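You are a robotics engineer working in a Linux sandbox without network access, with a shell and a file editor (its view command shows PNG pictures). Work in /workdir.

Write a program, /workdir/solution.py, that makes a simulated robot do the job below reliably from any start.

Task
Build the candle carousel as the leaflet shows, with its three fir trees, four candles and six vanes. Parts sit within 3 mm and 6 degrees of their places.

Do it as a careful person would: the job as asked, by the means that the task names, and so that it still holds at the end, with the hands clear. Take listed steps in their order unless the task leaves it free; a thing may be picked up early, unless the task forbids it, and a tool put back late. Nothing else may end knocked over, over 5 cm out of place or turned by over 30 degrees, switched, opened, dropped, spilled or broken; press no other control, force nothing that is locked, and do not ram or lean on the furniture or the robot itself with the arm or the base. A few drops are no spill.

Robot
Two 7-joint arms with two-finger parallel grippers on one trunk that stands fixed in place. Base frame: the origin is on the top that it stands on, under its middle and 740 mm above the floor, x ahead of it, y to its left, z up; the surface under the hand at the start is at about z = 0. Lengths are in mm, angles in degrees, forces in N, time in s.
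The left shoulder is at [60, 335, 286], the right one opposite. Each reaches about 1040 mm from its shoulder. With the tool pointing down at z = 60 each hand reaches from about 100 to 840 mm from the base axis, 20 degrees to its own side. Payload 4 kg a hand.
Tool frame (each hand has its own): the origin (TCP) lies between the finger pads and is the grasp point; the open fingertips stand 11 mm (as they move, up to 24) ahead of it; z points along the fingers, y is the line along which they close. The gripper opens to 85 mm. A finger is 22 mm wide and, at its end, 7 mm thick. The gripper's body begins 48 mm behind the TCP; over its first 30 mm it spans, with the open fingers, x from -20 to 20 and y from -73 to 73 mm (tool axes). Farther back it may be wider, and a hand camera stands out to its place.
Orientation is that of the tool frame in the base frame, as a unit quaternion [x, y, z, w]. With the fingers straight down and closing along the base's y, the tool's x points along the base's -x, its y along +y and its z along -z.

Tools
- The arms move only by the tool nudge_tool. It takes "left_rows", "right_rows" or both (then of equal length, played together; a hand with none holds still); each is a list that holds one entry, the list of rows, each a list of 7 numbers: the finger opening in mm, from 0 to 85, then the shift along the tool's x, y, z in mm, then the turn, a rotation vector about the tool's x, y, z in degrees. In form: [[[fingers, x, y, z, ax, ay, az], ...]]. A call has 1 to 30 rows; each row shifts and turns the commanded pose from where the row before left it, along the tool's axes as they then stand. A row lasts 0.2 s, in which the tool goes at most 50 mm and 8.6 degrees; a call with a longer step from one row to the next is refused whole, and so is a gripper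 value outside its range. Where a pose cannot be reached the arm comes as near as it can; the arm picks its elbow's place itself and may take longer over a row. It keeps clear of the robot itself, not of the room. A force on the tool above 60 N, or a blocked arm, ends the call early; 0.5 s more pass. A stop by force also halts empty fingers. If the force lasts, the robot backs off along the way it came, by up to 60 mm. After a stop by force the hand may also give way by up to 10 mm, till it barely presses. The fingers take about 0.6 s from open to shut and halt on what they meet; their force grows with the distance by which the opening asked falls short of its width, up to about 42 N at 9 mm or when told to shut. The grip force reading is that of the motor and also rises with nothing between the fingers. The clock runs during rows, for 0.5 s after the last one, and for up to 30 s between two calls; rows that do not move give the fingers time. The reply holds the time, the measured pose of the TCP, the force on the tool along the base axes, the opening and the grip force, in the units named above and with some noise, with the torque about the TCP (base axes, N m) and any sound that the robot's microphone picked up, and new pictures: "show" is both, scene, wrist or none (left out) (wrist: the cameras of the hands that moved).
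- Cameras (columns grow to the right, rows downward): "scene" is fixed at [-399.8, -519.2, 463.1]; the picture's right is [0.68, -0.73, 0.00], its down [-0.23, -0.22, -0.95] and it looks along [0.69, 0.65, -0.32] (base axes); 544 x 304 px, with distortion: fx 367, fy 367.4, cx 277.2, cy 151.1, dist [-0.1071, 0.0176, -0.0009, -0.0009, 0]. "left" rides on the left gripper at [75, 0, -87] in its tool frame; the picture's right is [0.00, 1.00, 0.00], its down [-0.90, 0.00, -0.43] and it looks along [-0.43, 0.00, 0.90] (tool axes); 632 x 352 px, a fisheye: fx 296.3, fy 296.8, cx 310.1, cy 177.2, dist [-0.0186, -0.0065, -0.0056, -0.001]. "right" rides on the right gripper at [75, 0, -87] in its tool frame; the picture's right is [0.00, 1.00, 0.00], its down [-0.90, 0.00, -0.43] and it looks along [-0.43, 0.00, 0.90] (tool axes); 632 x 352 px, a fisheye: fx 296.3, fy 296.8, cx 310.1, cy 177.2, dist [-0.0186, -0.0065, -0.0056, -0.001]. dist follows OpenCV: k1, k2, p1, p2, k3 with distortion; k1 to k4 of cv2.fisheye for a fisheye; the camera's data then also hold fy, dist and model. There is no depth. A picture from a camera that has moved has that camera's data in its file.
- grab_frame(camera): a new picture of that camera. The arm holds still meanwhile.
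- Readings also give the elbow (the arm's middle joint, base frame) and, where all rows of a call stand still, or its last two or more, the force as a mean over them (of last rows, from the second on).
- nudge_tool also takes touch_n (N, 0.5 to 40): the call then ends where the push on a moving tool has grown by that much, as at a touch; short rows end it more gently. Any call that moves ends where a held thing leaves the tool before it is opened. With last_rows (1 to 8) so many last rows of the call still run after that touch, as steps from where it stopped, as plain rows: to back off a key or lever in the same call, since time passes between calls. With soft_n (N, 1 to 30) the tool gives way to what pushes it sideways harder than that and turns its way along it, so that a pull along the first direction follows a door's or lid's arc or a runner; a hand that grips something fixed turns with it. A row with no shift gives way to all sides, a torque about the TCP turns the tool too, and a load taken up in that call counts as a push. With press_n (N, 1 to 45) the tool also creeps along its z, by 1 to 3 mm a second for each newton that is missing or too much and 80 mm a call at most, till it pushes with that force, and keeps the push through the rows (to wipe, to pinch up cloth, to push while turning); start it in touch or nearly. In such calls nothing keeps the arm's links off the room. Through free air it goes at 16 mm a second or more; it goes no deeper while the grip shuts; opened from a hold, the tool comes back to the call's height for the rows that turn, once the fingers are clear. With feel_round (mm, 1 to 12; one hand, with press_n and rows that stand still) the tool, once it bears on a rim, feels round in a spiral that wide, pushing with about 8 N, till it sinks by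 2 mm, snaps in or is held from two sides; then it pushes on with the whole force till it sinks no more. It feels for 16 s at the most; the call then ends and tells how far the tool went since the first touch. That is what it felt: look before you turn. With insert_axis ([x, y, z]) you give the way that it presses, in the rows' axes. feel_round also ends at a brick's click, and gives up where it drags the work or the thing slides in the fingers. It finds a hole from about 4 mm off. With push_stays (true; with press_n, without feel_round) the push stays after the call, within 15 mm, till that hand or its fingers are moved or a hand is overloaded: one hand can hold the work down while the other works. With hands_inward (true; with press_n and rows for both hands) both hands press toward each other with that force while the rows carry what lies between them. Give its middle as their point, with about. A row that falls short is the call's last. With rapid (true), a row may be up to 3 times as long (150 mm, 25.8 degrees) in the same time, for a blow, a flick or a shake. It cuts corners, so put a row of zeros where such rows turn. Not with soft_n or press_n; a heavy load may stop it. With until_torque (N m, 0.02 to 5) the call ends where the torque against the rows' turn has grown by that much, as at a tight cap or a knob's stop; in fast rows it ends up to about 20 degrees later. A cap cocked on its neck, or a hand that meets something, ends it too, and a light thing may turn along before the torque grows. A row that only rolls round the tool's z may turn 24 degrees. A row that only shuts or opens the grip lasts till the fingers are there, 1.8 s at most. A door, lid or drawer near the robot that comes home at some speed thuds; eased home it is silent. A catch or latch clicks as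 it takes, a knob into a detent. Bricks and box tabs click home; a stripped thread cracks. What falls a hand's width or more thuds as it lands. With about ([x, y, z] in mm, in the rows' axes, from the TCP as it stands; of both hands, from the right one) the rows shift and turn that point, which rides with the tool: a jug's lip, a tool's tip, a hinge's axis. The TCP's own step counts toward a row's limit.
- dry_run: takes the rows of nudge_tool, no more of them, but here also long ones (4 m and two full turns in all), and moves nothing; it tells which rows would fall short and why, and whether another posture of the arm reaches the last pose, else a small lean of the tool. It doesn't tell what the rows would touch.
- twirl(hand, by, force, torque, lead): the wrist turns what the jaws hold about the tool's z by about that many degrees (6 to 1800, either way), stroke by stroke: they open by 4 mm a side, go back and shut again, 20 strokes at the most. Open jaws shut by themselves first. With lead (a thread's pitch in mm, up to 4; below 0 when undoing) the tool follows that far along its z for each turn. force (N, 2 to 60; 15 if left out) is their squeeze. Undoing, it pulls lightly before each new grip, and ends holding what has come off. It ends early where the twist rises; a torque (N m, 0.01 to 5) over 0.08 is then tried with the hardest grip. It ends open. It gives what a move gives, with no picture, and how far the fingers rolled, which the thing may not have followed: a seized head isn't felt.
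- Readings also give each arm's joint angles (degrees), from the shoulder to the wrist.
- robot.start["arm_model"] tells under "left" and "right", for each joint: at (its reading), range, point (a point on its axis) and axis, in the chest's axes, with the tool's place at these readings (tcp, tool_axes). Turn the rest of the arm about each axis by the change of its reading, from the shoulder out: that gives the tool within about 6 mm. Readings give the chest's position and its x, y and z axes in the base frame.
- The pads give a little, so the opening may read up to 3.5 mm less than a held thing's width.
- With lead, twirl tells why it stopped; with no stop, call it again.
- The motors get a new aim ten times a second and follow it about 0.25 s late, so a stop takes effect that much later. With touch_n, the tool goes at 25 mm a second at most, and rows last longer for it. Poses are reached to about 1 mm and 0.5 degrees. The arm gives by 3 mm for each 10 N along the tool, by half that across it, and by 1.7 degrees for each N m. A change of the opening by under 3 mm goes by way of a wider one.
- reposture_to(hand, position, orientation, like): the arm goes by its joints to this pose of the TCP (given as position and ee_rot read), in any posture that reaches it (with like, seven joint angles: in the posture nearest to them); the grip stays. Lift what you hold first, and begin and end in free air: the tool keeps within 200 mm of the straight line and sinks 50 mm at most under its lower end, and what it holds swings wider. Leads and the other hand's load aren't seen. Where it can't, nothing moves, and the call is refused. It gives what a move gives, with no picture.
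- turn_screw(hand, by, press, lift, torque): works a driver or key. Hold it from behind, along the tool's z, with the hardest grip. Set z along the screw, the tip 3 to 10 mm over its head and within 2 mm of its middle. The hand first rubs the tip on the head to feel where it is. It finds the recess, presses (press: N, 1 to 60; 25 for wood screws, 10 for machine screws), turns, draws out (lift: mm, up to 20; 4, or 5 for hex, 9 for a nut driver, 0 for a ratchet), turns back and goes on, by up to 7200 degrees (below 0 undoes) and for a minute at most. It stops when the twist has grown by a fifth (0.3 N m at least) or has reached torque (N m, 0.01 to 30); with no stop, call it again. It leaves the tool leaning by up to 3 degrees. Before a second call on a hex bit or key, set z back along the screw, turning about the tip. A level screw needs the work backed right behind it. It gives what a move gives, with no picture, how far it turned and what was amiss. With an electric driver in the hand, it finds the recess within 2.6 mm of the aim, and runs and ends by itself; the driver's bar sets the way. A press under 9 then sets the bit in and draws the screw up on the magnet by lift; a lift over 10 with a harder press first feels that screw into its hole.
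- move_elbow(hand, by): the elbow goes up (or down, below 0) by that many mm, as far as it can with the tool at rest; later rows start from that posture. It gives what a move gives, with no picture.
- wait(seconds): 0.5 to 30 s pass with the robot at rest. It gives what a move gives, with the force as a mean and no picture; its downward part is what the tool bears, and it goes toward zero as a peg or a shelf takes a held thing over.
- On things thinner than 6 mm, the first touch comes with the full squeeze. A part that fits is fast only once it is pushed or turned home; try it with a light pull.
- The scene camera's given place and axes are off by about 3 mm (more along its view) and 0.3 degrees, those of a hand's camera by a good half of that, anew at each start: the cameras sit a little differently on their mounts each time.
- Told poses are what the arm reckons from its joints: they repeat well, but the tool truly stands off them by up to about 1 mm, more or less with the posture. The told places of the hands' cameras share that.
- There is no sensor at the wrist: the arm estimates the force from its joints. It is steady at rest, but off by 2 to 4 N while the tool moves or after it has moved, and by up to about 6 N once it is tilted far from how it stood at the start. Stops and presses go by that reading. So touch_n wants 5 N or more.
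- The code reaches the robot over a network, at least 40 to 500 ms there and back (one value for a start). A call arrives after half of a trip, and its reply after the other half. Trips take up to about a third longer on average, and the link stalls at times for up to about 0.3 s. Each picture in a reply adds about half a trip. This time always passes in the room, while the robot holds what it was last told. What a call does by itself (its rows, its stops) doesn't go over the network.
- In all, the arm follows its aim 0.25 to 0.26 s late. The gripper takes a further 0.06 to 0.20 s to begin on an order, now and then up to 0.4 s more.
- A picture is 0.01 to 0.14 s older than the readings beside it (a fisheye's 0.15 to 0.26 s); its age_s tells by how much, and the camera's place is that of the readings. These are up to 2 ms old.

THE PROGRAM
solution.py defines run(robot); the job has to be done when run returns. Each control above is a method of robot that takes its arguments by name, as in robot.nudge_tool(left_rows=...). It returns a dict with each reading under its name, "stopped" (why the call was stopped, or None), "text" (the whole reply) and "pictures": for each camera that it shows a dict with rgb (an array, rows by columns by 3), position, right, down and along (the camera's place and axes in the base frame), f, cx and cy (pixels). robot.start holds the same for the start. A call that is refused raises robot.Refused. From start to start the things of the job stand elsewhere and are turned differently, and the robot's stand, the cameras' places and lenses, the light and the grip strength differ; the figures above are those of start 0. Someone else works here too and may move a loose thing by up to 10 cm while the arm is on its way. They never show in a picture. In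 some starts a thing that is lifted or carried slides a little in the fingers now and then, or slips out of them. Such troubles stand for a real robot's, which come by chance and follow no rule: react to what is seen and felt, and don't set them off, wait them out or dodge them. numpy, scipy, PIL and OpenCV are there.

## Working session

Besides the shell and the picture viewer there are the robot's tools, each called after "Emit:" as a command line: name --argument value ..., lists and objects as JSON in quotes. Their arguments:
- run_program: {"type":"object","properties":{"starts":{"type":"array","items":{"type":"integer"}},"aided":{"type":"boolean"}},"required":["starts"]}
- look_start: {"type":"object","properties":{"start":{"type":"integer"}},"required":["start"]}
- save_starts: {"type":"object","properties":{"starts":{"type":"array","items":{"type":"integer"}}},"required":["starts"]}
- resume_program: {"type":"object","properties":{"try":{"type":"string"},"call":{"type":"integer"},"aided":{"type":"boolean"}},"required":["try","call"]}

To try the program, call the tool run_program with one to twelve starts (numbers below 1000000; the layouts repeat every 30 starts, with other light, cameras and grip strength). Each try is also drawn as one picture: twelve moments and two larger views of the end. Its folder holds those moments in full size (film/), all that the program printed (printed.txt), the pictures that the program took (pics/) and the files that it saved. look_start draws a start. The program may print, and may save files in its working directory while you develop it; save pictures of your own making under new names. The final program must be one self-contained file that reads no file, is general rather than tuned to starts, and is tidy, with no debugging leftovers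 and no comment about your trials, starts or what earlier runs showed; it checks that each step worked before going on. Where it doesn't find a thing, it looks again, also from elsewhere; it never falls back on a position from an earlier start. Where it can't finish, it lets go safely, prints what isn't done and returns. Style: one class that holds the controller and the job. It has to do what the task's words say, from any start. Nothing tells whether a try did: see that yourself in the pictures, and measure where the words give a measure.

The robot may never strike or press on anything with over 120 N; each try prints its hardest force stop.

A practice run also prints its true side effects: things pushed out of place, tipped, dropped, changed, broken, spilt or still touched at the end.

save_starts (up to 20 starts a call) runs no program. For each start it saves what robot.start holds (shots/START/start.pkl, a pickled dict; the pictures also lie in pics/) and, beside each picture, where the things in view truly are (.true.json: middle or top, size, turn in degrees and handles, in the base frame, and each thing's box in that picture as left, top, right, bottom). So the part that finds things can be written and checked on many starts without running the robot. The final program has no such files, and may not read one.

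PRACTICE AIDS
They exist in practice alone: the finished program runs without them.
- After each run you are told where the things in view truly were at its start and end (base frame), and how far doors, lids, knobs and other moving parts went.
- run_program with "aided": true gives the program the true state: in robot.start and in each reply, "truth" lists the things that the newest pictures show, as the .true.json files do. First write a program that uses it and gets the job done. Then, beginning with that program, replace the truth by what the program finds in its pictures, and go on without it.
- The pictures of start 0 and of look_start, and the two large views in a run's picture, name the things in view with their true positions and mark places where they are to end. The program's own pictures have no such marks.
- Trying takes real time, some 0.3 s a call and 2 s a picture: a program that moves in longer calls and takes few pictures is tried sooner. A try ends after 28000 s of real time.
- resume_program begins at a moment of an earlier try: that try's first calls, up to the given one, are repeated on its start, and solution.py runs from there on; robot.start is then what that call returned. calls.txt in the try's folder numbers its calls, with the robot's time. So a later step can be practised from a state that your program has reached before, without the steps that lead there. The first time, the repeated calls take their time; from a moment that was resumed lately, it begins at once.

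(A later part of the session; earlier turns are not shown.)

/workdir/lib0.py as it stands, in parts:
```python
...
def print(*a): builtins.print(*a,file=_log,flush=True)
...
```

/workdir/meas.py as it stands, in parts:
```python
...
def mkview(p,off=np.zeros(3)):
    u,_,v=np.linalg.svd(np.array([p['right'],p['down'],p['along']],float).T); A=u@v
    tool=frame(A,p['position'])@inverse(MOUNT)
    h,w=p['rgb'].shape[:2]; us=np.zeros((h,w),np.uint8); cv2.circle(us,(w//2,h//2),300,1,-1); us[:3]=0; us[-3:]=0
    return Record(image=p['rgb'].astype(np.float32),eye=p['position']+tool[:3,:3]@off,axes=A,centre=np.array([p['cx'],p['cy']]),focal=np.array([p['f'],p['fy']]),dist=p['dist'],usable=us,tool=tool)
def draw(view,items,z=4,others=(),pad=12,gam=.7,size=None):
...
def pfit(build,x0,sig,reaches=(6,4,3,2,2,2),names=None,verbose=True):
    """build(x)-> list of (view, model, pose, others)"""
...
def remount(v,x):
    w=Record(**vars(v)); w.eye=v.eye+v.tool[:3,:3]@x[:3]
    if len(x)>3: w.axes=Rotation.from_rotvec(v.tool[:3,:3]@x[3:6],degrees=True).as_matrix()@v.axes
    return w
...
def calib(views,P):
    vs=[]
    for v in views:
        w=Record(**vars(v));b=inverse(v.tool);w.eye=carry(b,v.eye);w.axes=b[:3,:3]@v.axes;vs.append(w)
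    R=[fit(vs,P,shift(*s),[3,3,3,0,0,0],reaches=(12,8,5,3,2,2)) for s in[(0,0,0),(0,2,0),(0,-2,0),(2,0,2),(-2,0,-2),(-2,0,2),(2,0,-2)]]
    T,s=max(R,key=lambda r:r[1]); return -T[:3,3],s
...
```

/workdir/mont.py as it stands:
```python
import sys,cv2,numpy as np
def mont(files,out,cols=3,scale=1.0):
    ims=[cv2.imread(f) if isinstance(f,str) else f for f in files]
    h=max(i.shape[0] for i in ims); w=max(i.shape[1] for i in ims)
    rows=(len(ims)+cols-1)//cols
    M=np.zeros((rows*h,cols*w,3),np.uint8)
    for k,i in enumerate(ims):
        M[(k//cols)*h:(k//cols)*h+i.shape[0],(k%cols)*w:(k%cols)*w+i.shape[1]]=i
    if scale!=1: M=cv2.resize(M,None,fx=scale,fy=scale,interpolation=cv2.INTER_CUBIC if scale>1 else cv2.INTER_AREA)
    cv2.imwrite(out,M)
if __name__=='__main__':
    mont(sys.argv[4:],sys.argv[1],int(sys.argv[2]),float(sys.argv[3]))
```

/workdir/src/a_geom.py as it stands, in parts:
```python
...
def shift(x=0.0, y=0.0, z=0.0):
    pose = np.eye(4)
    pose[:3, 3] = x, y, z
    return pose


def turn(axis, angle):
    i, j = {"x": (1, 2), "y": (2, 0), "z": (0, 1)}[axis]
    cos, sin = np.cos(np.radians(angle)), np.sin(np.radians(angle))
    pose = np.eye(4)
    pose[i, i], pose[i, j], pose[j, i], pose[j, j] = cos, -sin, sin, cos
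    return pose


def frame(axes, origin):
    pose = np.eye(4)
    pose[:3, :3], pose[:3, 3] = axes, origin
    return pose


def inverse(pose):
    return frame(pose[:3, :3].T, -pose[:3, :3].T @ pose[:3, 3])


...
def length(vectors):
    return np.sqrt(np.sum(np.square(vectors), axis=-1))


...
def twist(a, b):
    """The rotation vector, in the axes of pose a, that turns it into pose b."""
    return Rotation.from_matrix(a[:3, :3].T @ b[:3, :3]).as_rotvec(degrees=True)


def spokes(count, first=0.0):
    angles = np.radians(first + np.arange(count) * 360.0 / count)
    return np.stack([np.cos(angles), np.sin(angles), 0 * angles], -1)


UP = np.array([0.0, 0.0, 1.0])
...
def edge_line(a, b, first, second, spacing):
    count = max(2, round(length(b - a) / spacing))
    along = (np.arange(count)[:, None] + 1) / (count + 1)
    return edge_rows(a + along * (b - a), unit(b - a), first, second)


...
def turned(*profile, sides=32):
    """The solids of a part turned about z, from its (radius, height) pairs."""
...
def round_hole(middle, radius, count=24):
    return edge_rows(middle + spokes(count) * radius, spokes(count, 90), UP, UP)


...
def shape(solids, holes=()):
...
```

View /workdir/v/a.png

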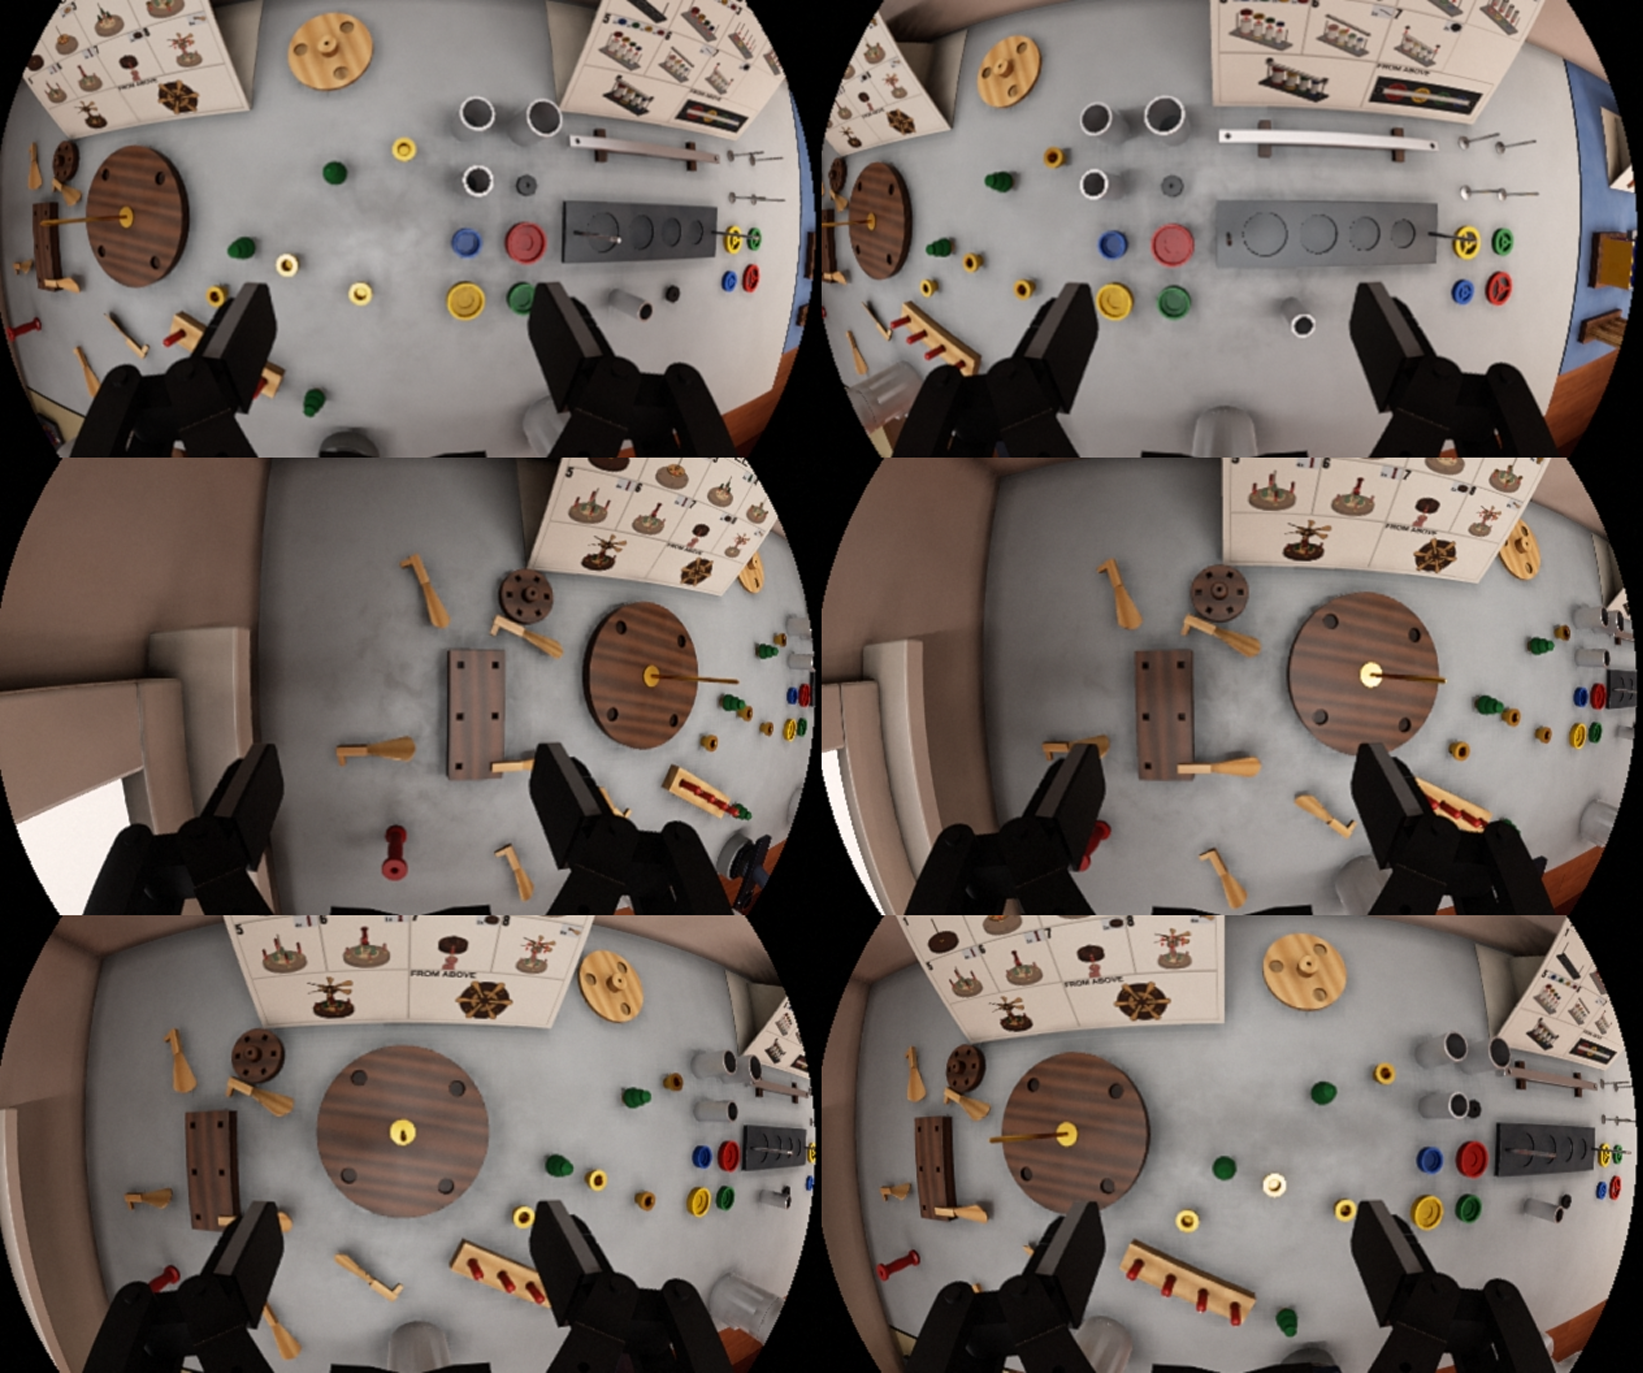

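```bash
cd /workdir && cat >> meas.py <<'EOF'
def pads(g=42.5,tip=11,ln=37.5,w=9.95,t=8.0,k=2.8,lean=0):
    E=[]
    for s in(1,-1):
        def P(x,y,z): return np.array([x,s*(g+y+lean*z/37.5),tip-z])
        for a,b,n in[((w,0,0),(-w,0,0),14),((-w,0,0),(-w,0,ln),24),((w,0,0),(w,t,0),10),((w,k,0),(w,k,ln),12)]:
            a,b=P(*a),P(*b);E.append(edge_line(a,b,-UP,-UP,length(b-a)/n))
    E=np.vstack(E)
    return Record(solids=[],edges=E,is_hole=np.ones(len(E),bool),middle=np.zeros(3),radius=0)
EOF
cat > t1.py <<'EOF'
exec(open('meas.py').read())
from mont import mont
O=[];ims=[]
for s in range(30):
    st=pickle.load(open(f'shots/{s}/start.pkl','rb'))
    for h in('left','right'):
        v=mkview(st['pictures'][h]); o,su=calib([v],pads())
        T=frame(Rotation.from_quat(st[h+'_ee_rot']).as_matrix(),st[h+'_position'])
        d=inverse(T)@v.tool
        O.append([*o,su,*d[:3,3],*twist(T,v.tool)])
        if s<3: ims.append(draw(remount(v,o),[(pads(),v.tool)],z=2.5,gam=.45))
O=np.array(O);print(O[:12]);print(O.mean(0),O.std(0),O[:,3].min())
mont(ims,'v/a.png',2)
EOF
python3 t1.py
```

```text
[[ 0.04  0.47 -0.21  0.9  -0.29  0.67  0.21 -0.05  0.01 -0.07]
 [ 2.72  1.85 -1.87  1.   -0.08  0.71 -0.37  0.    0.06 -0.03]
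 [ 2.02  0.85 -2.36  0.95 -0.42  0.42  0.38 -0.01  0.1   0.07]
 [ 0.73  1.77 -2.08  0.92  0.45  0.32 -0.54 -0.07  0.08  0.06]
 [-0.83  1.22  1.11  0.93 -0.16  0.04 -0.15  0.09 -0.04 -0.06]
 [ 1.75  0.02  1.39  0.93  0.43 -0.26 -0.46  0.08 -0.05 -0.05]
 [ 0.36  1.68  1.29  0.97 -0.54  0.37  0.27 -0.05 -0.03  0.01]
 [ 1.29 -0.32 -0.06  0.98 -0.23  0.55 -0.24 -0.03  0.04  0.05]
 [ 0.92  0.65  0.35  0.99  0.67  0.09  0.16 -0.09  0.04 -0.13]
 [ 0.18  1.4  -3.21  0.92  0.25 -0.31 -0.53 -0.12  0.13 -0.04]
 [ 1.76 -1.15 -1.25  0.99  0.23 -0.39  0.04 -0.02 -0.04  0.01]
 [-0.73  0.34  1.18  0.88  0.01 -0.18 -0.37  0.04 -0.06 -0.02]]
[ 0.52  0.29  0.23  0.96  0.09  0.   -0.07  0.02  0.02 -0.  ] [1.22 1.09 1.76 0.04 0.42 0.38 0.29 0.06 0.06 0.06] 0.8583333333333333
```

View /workdir/v/a.png

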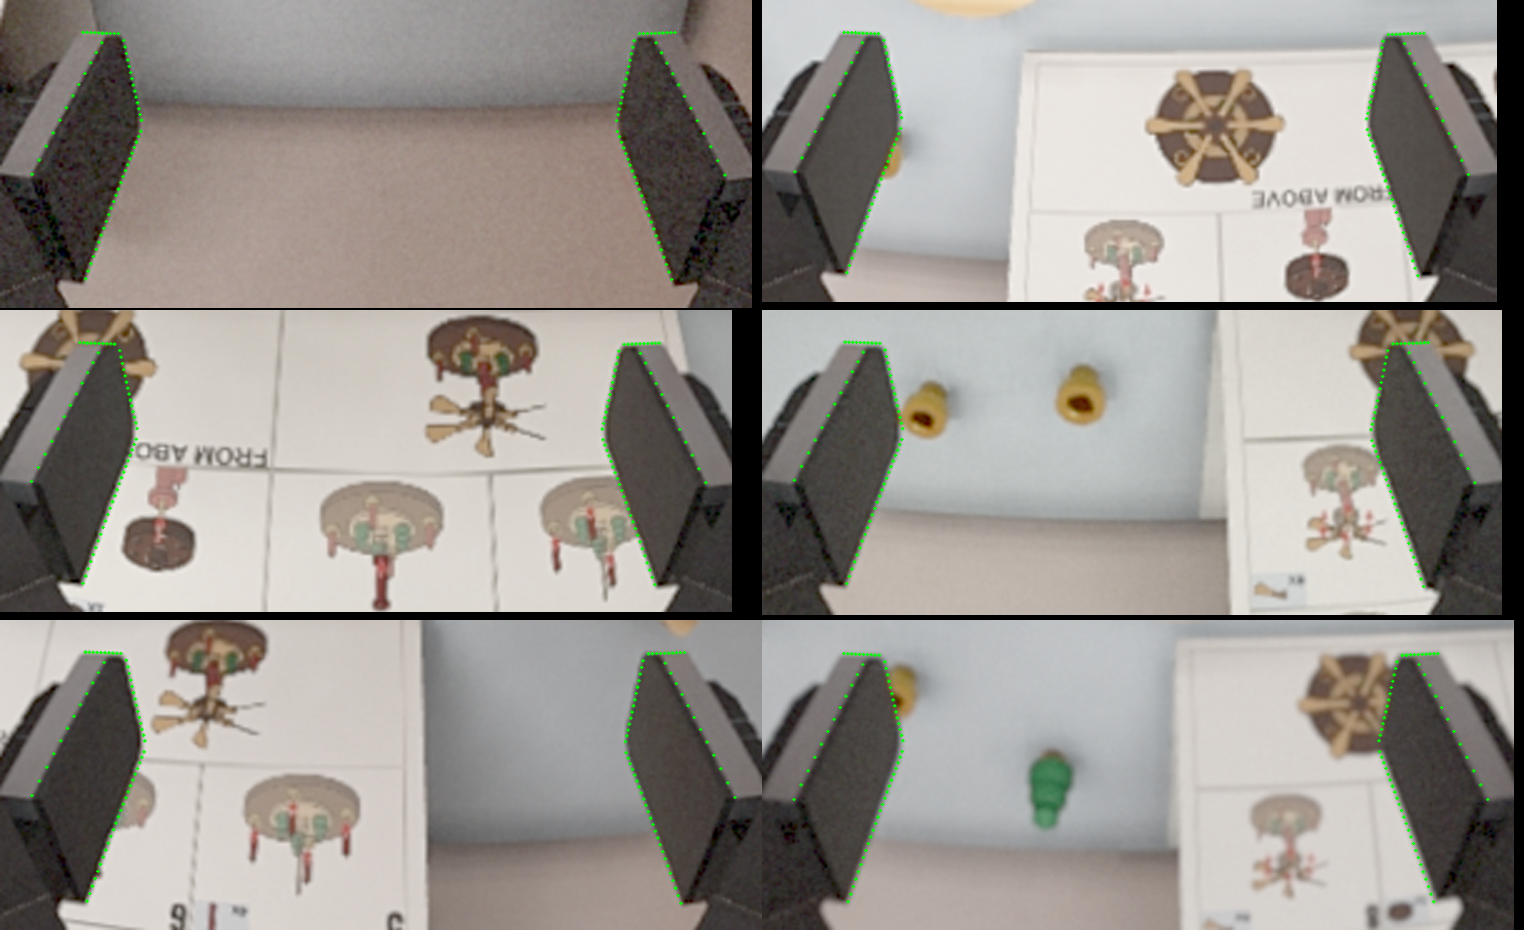

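```bash
cd /workdir && cat > t1.py <<'EOF'
exec(open('meas.py').read())
from mont import mont
S=pickle.load(open('runs/004_start4/shots.pkl','rb'))
for i,p in enumerate(S):
    v=mkview(p); T=frame(p['tcp'][1],p['tcp'][0]); d=inverse(T)@v.tool
    print(i,p['name'],p['hand'],d[:3,3],twist(T,v.tool))
mont([p['rgb'][...,::-1] for p in S],'v/a.png',4,.75)
EOF
python3 t1.py
```

```text
0 turntable right [ 0.31 -0.43 -0.24] [-0.11 -0.08 -0.16]
1 turntable right [ 0.11 -0.41 -0.52] [-0.12  0.09 -0.17]
2 turntable right [ 0.55 -0.09 -0.25] [-0.06 -0.03  0.01]
3 turntable right [ 0.58  0.02 -0.66] [-0.14 -0.05 -0.03]
4 tree right [ 0.26 -0.66 -0.57] [-0.12 -0.08 -0.07]
5 tree right [ 0.01 -0.01 -0.32] [-0.13 -0.05 -0.13]
6 tree right [ 0.1  -0.3  -0.28] [-0.12  0.11 -0.07]
7 socket right [ 0.46 -0.81 -0.3 ] [-0.06 -0.11 -0.13]
8 socket right [ 0.41 -0.28 -0.17] [-0.14  0.1   0.01]
9 socket right [ 0.28 -0.39 -0.65] [-0.09 -0.01  0.04]
10 candle right [ 0.5  -0.02 -0.32] [-0.07 -0.16 -0.07]
11 candle right [ 0.83  0.44 -1.06] [-0.14 -0.02 -0.06]
12 candle right [ 0.37  0.89 -0.6 ] [-0.02  0.   -0.09]
13 spindle right [ 0.36 -0.31 -0.48] [-0.04 -0.04 -0.05]
14 spindle right [ 0.67 -0.55 -0.41] [-0.19  0.08 -0.04]
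15 spindle right [ 0.54 -0.17 -0.45] [-0.12 -0.07 -0.08]
16 spindle right [ 0.55  0.05 -0.31] [-0.24 -0.04 -0.06]
17 column left [0.27 0.43 0.49] [-0.01  0.02 -0.21]
18 column left [0.74 0.06 0.02] [-0.03  0.1  -0.04]
19 column left [0.34 0.12 0.19] [-0.07  0.03 -0.07]
20 column left [ 1.03 -0.25  0.37] [-0.03  0.09 -0.06]
21 hub left [0.42 0.39 0.64] [-0.03 -0.03 -0.03]
22 hub left [ 0.25 -0.22  0.12] [-0.14  0.06 -0.13]
23 hub left [ 0.42 -0.02  0.15] [-0.11  0.08 -0.13]
24 hub left [0.37 0.24 0.03] [-0.1  0.1 -0. ]
25 vane left [ 0.63 -0.01  0.29] [-0.13  0.09 -0.04]
26 vane left [ 0.35 -0.09  0.09] [-0.06  0.04 -0.07]
27 vane left [0.37 0.   0.45] [-0.12  0.01 -0.07]
28 vane left [0.51 0.27 0.35] [-0.14 -0.01 -0.01]
29 vane left [0.6  0.12 0.2 ] [-0.12  0.1  -0.15]
30 vane left [0.57 0.06 0.21] [-0.06  0.05 -0.04]
```

View /workdir/v/a.png

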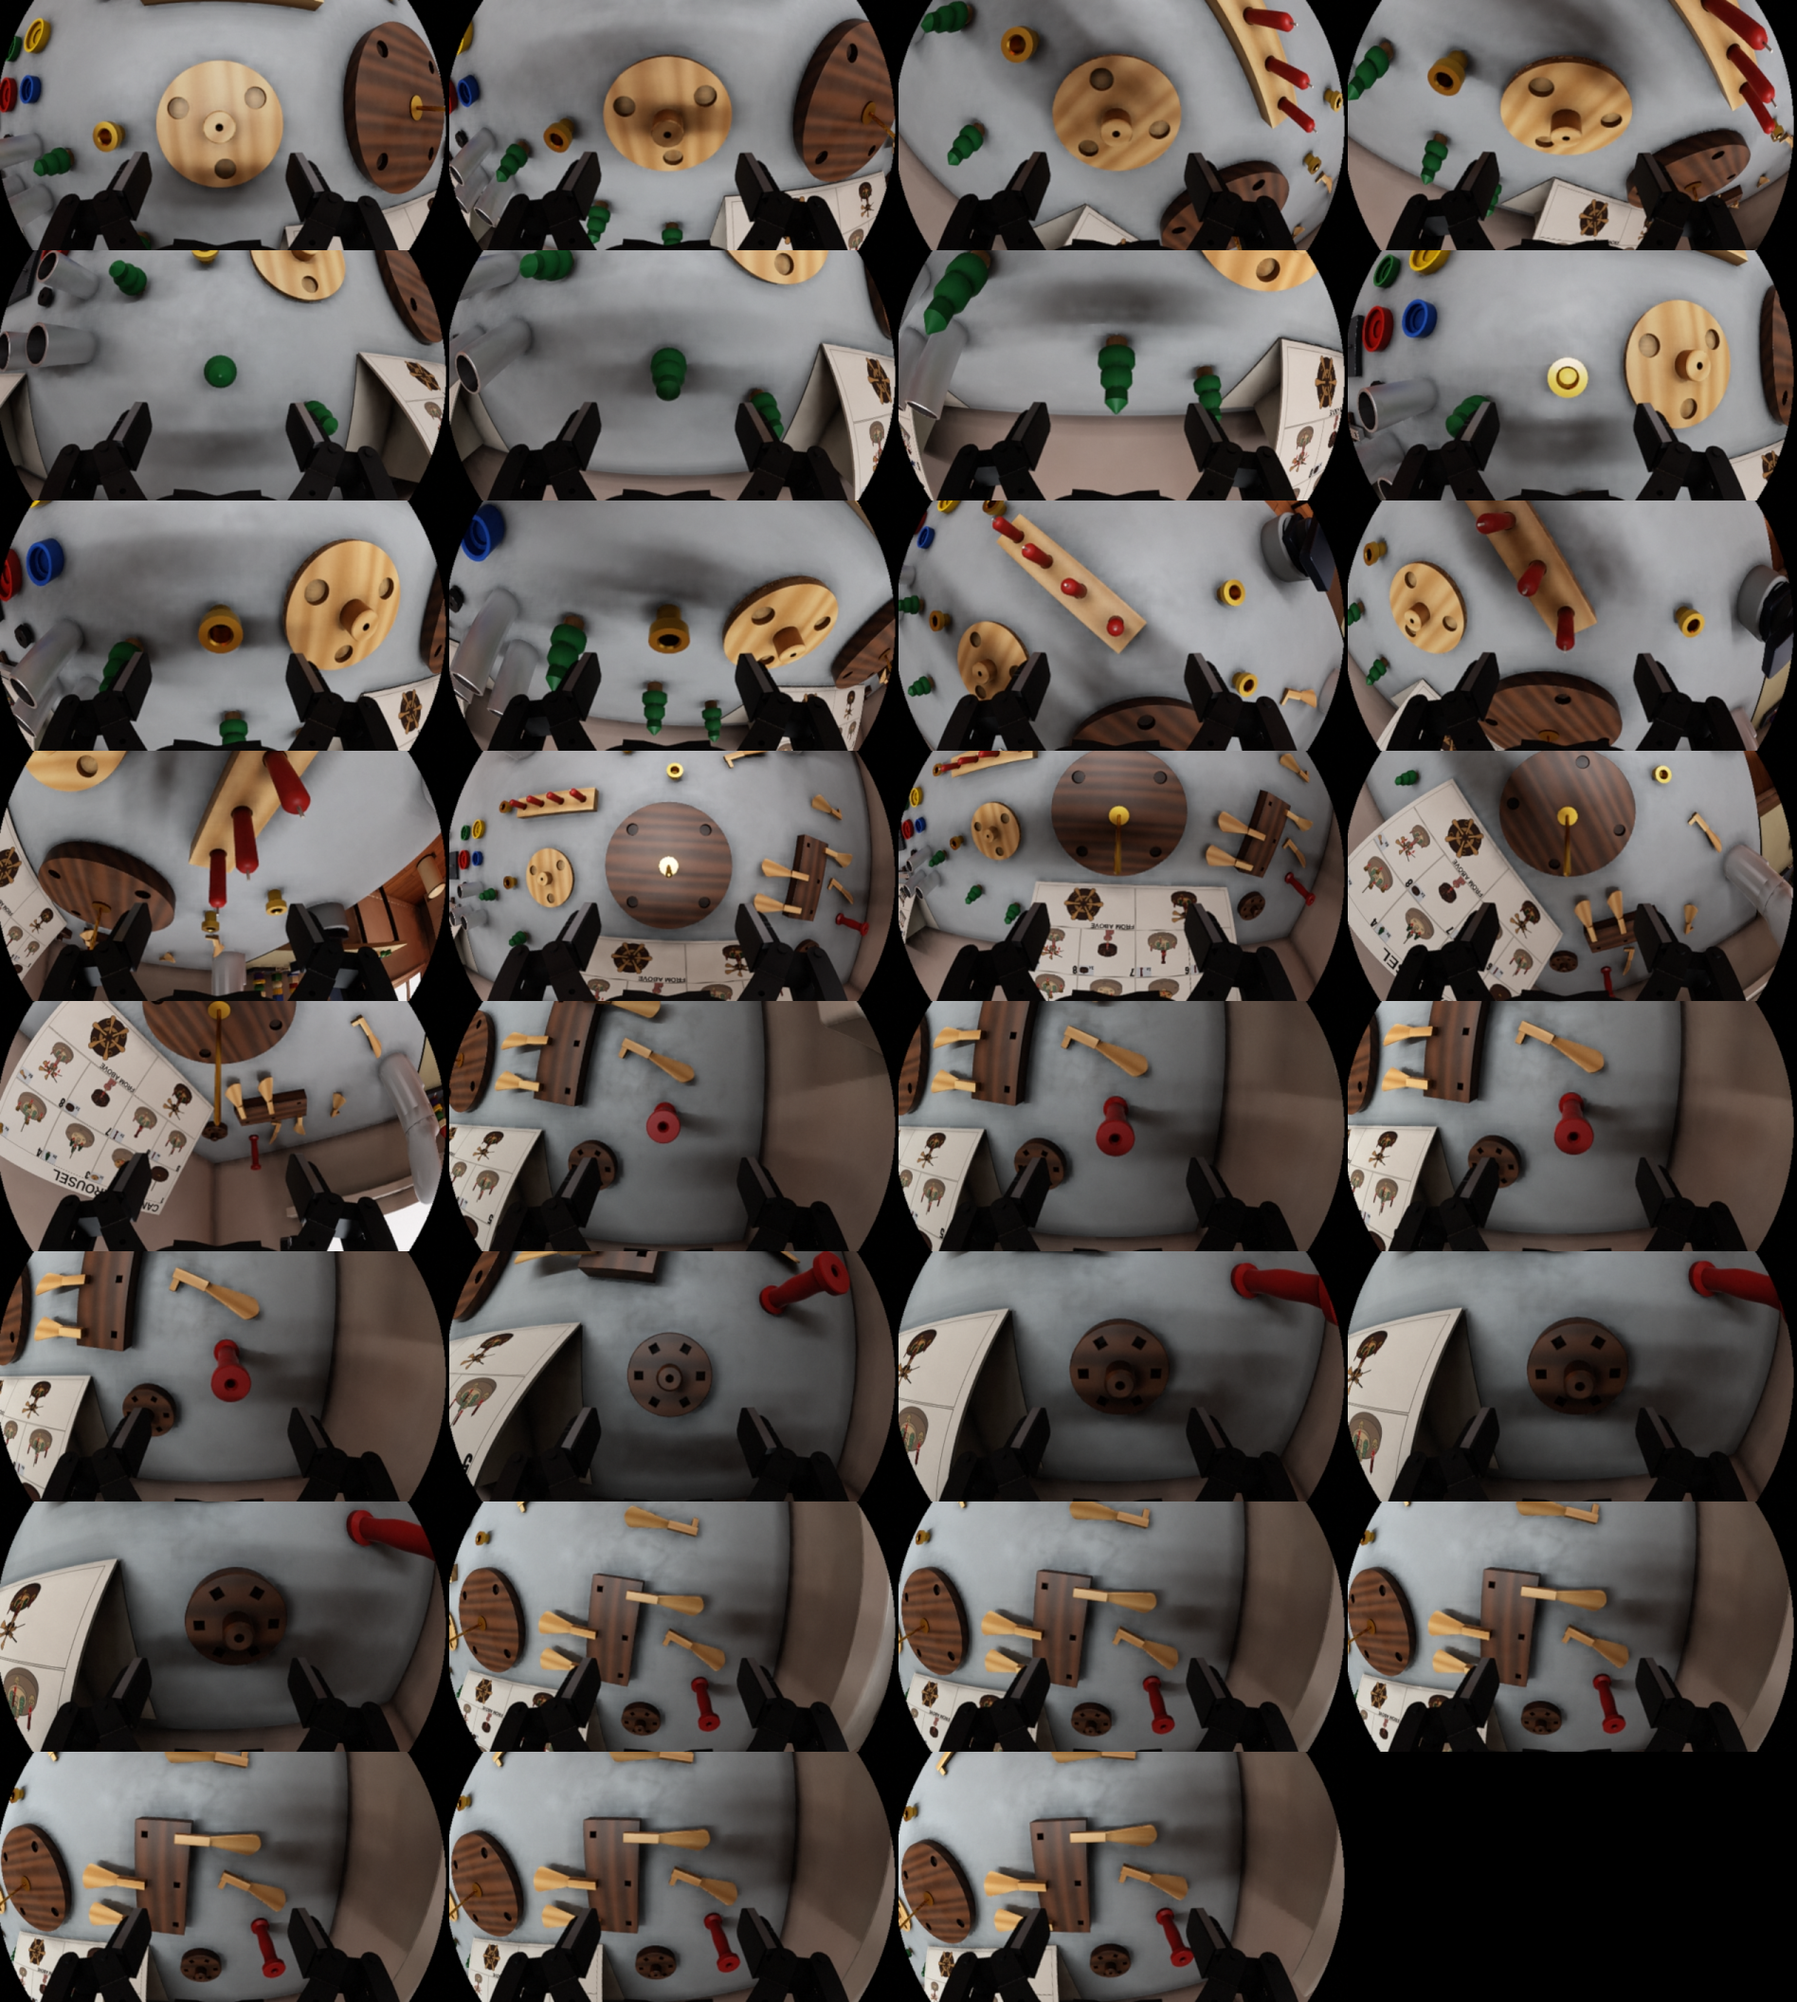

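```bash
cd /workdir && cat > t2.py <<'EOF'
exec(open('meas.py').read())
from mont import mont
S=pickle.load(open('runs/004_start4/shots.pkl','rb'))
V=[mkview(p) for p in S]
for v in V: cv2.fillPoly(v.usable,[np.array([[60,352],[110,270],[170,210],[225,210],[235,260],[215,352]]),np.array([[570,352],[520,270],[450,210],[395,210],[390,260],[410,352]])],0); v.usable[335:]=0
seen=set()
for p in S:
    for t in p['truth'] or []:
        k=(t['name'],tuple(t['centre']))
        if k not in seen: seen.add(k); print(t['name'],t['centre'],t['size'],t['yaw'],t['tilt'])
print(calib([mkview(p) for p in S[:10]],pads()),calib([mkview(p) for p in S[17:]],pads()))
def tt(a): return shape(turned((62,0),(62,a[0]),(14,a[0]),(14,34),sides=48),[round_hole(spokes(3)[i]*a[1]+UP*a[0],a[2]) for i in range(3)]+[round_hole(UP*34,a[3])])
def ba(a): return shape(turned((115,0),(115,a[0]),sides=64)+turned((a[1],a[0]),(a[1],a[2]),(3,a[2]),(3,221),(1.2,224)),[round_hole(spokes(4,45)[i]*a[3]+UP*a[0],a[4]) for i in range(4)])
def build(x):
    T=shift(x[6],x[7],x[21])@turn('z',x[8]);B=shift(x[9],x[10],x[21])@turn('z',x[11]);m=tt(x[12:16]);b=ba(x[16:21])
    return [(remount(V[i],x[:6]),m,T,()) for i in(0,1,2,3,7,8,9,11,13,14)]+[(remount(V[i],x[:6]),b,B,()) for i in(0,1,11,12,13,14,15,16)]
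import sys
x=[0.05,1.4,-3,0,0,0,404,-207,float(sys.argv[1]),379,45,float(sys.argv[2]),12,43,10.5,3.3,22,17,24,92,10.5,0]
x=pfit(build,x,[2,2,2,.3,.3,.3,2,2,3,2,2,3]+[2]*9+[.5],names='cx cy cz rx ry rz tx ty tyaw bx by byaw disc hr hR bore btop wr wz bhr bhR z0')
mont([draw(v,[(m,T)],size=420) for v,m,T,_ in build(x)][::2],'v/a.png',3)
EOF
python3 t2.py 0 0 2>&1 | head -24
```

```text
carousel base [379.0, 45.0, 112.0] [230.0, 230.0, 224.0] -90.0 0
carousel turntable [404.0, -207.0, 17.0] [124.0, 124.0, 34.0] 8.0 0
wooden fir tree [593.0, -201.0, 35.0] [32.0, 32.0, 69.0] 123.0 0
wooden fir tree [546.0, -303.0, 35.0] [32.0, 32.0, 69.0] -91.0 0
wooden fir tree [446.0, -399.0, 35.0] [32.0, 32.0, 69.0] -128.0 0
brass candle socket [201.0, 55.0, 15.0] [30.0, 30.0, 30.0] 166.0 0
small red candle [250.0, -120.0, 47.0] [14.0, 14.0, 77.0] -91.0 0
brass candle socket [137.0, -42.0, 15.0] [30.0, 30.0, 30.0] 17.0 0
small red candle [249.0, -170.0, 47.0] [14.0, 14.0, 77.0] -91.0 0
brass candle socket [236.0, -344.0, 15.0] [30.0, 30.0, 30.0] -93.0 0
small red candle [249.0, -220.0, 47.0] [14.0, 14.0, 77.0] -91.0 0
brass candle socket [414.0, -319.0, 15.0] [30.0, 30.0, 30.0] -140.0 0
small red candle [248.0, -270.0, 47.0] [14.0, 14.0, 77.0] -91.0 0
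turned column [506.0, 493.0, 55.0] [32.0, 32.0, 110.0] 62.0 0
fan hub [587.0, 381.0, 21.0] [78.0, 78.0, 42.0] -91.0 0
fan vane [347.0, 430.0, 29.0] [110.0, 34.0, 35.0] 79.0 3
(array([ 0.21,  1.41, -3.27]), np.float64(0.91)) (array([0.95, 0.63, 0.15]), np.float64(0.9601190476190476))
median 0.303 inl 0.88
cx=-0.19 cy=1.85 cz=-3.52 rx=0.12 ry=-0.15 rz=-0.17 tx=404.94 ty=-207.24 tyaw=7.67 bx=379.28 by=45.48 byaw=0.08 disc=11.67 hr=43.14 hR=10.52 bore=3.07 btop=28.00 wr=17.00 wz=24.00 bhr=91.91 bhR=10.59 z0=0.04
```

```bash
cd /workdir && sed -i 's/3.3,22,17,24,92/3.3,28,17,30,92/' t2.py && python3 t2.py 8 0 2>&1 | tail -2
```

```text
median 0.301 inl 0.88
cx=-0.22 cy=1.87 cz=-3.51 rx=0.13 ry=-0.14 rz=-0.18 tx=404.92 ty=-207.23 tyaw=7.69 bx=379.27 by=45.49 byaw=0.08 disc=11.67 hr=43.14 hR=10.52 bore=3.07 btop=28.08 wr=15.91 wz=32.74 bhr=91.89 bhR=10.58 z0=0.01
```

View /workdir/v/a.png

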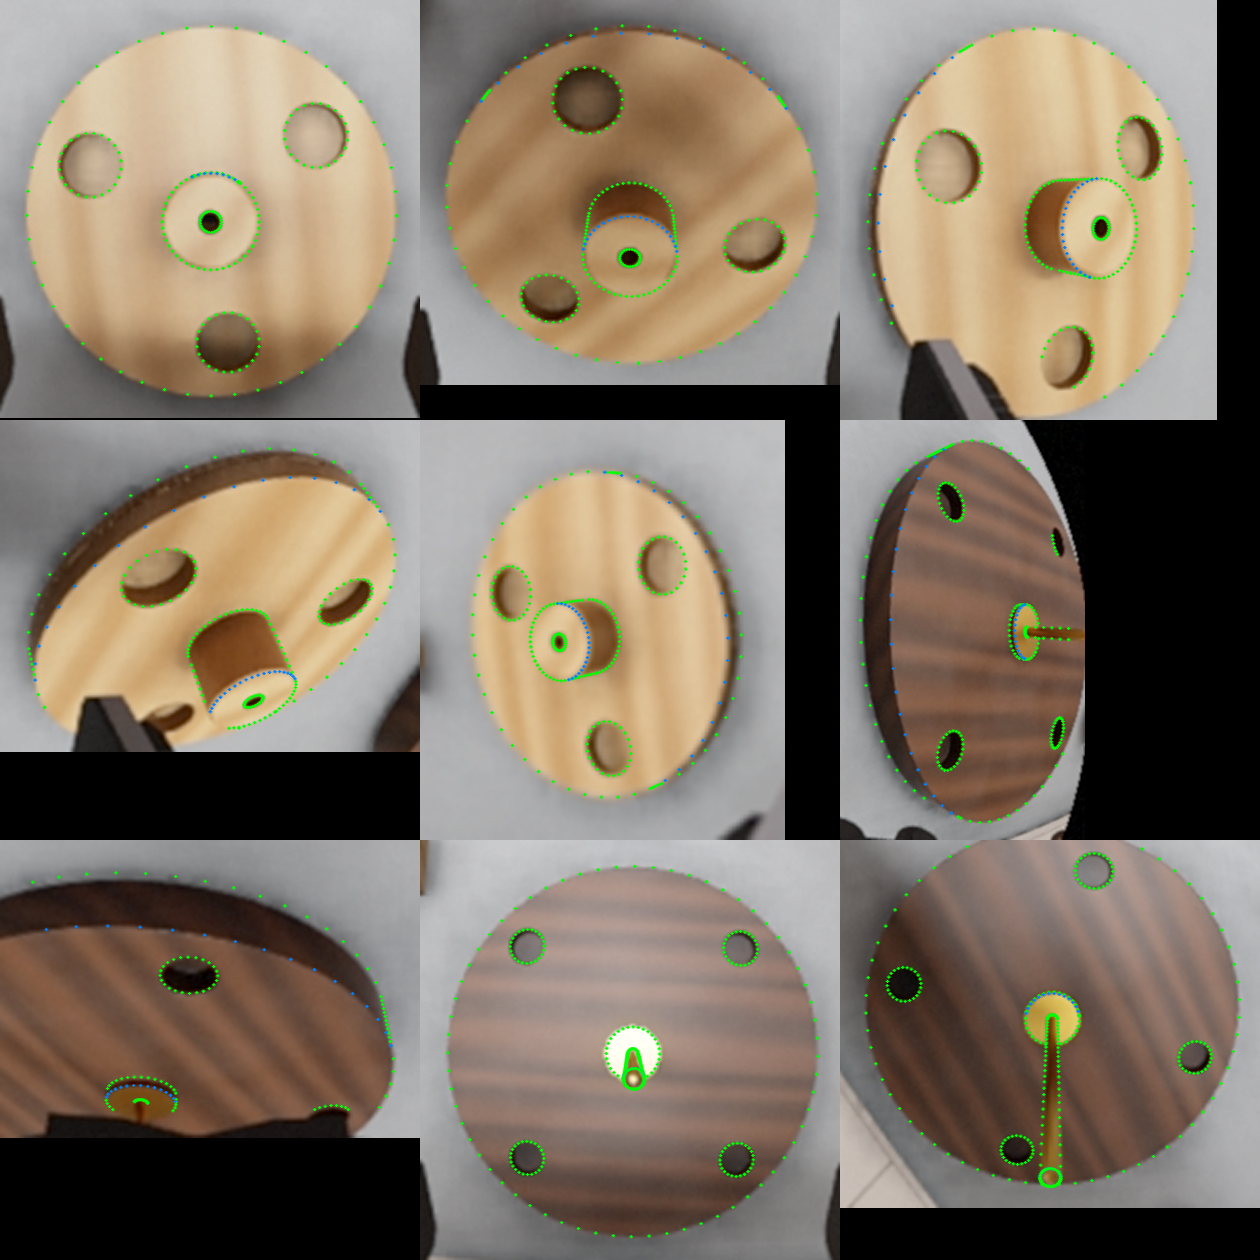

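```bash
cd /workdir && cat > t2.py <<'EOF'
exec(open('meas.py').read())
from mont import mont
S=pickle.load(open('runs/004_start4/shots.pkl','rb'))
V=[mkview(p) for p in S]
for v in V: cv2.fillPoly(v.usable,[np.array([[60,352],[110,270],[170,210],[225,210],[235,260],[215,352]]),np.array([[570,352],[520,270],[450,210],[395,210],[390,260],[410,352]])],0); v.usable[335:]=0
def tt(a): return shape(turned((a[5],a[4]),(a[5],a[0]),(14,a[0]),(14,a[6]),sides=48),[round_hole(spokes(3)[i]*a[1]+UP*a[0],a[2]) for i in range(3)]+[round_hole(UP*a[6],a[3])])
def ba(a): return shape(turned((a[6],a[5]),(a[6],a[0]),sides=64)+turned((a[1],a[0]),(a[1],a[2]),(a[7],a[2]),(a[7],a[8]),(a[9],224)),[round_hole(spokes(4,45)[i]*a[3]+UP*a[0],a[4]) for i in range(4)])
def build(x):
    T=shift(x[6],x[7],x[12])@turn('z',x[8]);B=shift(x[9],x[10],x[12])@turn('z',x[11]);m=tt(x[13:20]);b=ba(x[20:30])
    return [(remount(V[i],x[:6]),m,T,()) for i in(0,1,2,3,7,8,9,11,13,14)]+[(remount(V[i],x[:6]),b,B,()) for i in(0,1,11,12,13,14,15,16)]
x=[0.05,1.4,-3,0,0,0,404.5,-207,8,379,45,0,0, 12,43,10.5,3.3,0,62,34, 28,16,32,92,10.5,6,115,3,221,1.2]
x=pfit(build,x,[2,2,2,.3,.3,.3,2,2,3,2,2,3,.01]+[2]*17,names='cx cy cz rx ry rz tx ty tyaw bx by byaw z0 disc hr hR bore low R top btop wr wz bhr bhR blow bR sr sz tipr')
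mont([draw(v,[(m,T)],size=420) for v,m,T,_ in build(x)][1::2],'v/a.png',3)
C=x[:6];W=[remount(v,C) for v in V]
def tr(a): return shape(turned((a[0],0),(a[0],a[1]),(a[2],a[1]),(a[2],a[3]),(a[4],a[5]),(a[6],a[5]),(a[6],a[7]),(a[8],a[9]),(a[10],a[9]),(a[10],a[11]),(a[12],a[13])))
def build(x): return [(W[i],tr(x[2:]),shift(x[0],x[1]),()) for i in(4,5,6,8,9,2,3)]
x=pfit(build,[546.5,-303,10,14,16,23,10,31,13,40,7,47,9,58,1,69],[2]*16,names='x y tr tz r1 z1 r1b z1b r2 z2 r2b z2b r3 z3 tipr tipz')
ims=[draw(v,[(m,T)],size=420) for v,m,T,_ in build(x)]
def so(a): return shape(turned((a[0],0),(a[0],a[1]),(a[2],a[1]),(a[2],a[3])),[round_hole(UP*a[3],a[4])])
def build(x): return [(W[i],so(x[2:]),shift(x[0],x[1]),()) for i in(8,9,0,2,3)]
x=pfit(build,[414.5,-319,10,18,15,30,8.5],[2]*7,names='x y sr hz hr top bore')
ims+=[draw(v,[(m,T)],size=420) for v,m,T,_ in build(x)]
mont(ims,'v/b.png',4)
EOF
python3 t2.py
```

```text
median 0.276 inl 0.91
cx=-0.07 cy=1.96 cz=-3.29 rx=0.15 ry=-0.16 rz=-0.16 tx=404.78 ty=-207.33 tyaw=7.69 bx=379.26 by=45.38 byaw=0.07 z0=-0.00 disc=11.63 hr=43.11 hR=10.52 bore=3.09 low=0.86 R=61.91 top=33.87 btop=28.01 wr=15.93 wz=32.46 bhr=91.88 bhR=10.56 blow=2.95 bR=114.83 sr=2.68 sz=222.03 tipr=-0.19
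median 0.272 inl 0.86
x=546.09 y=-303.34 tr=9.37 tz=16.38 r1=15.89 z1=24.12 r1b=11.91 z1b=31.51 r2=13.03 z2=40.32 r2b=8.69 z2b=51.17 r3=8.79 z3=60.17 tipr=1.12 tipz=69.19
median 0.229 inl 0.97
x=414.97 y=-319.10 sr=9.54 hz=19.88 hr=14.87 top=29.99 bore=8.71
```

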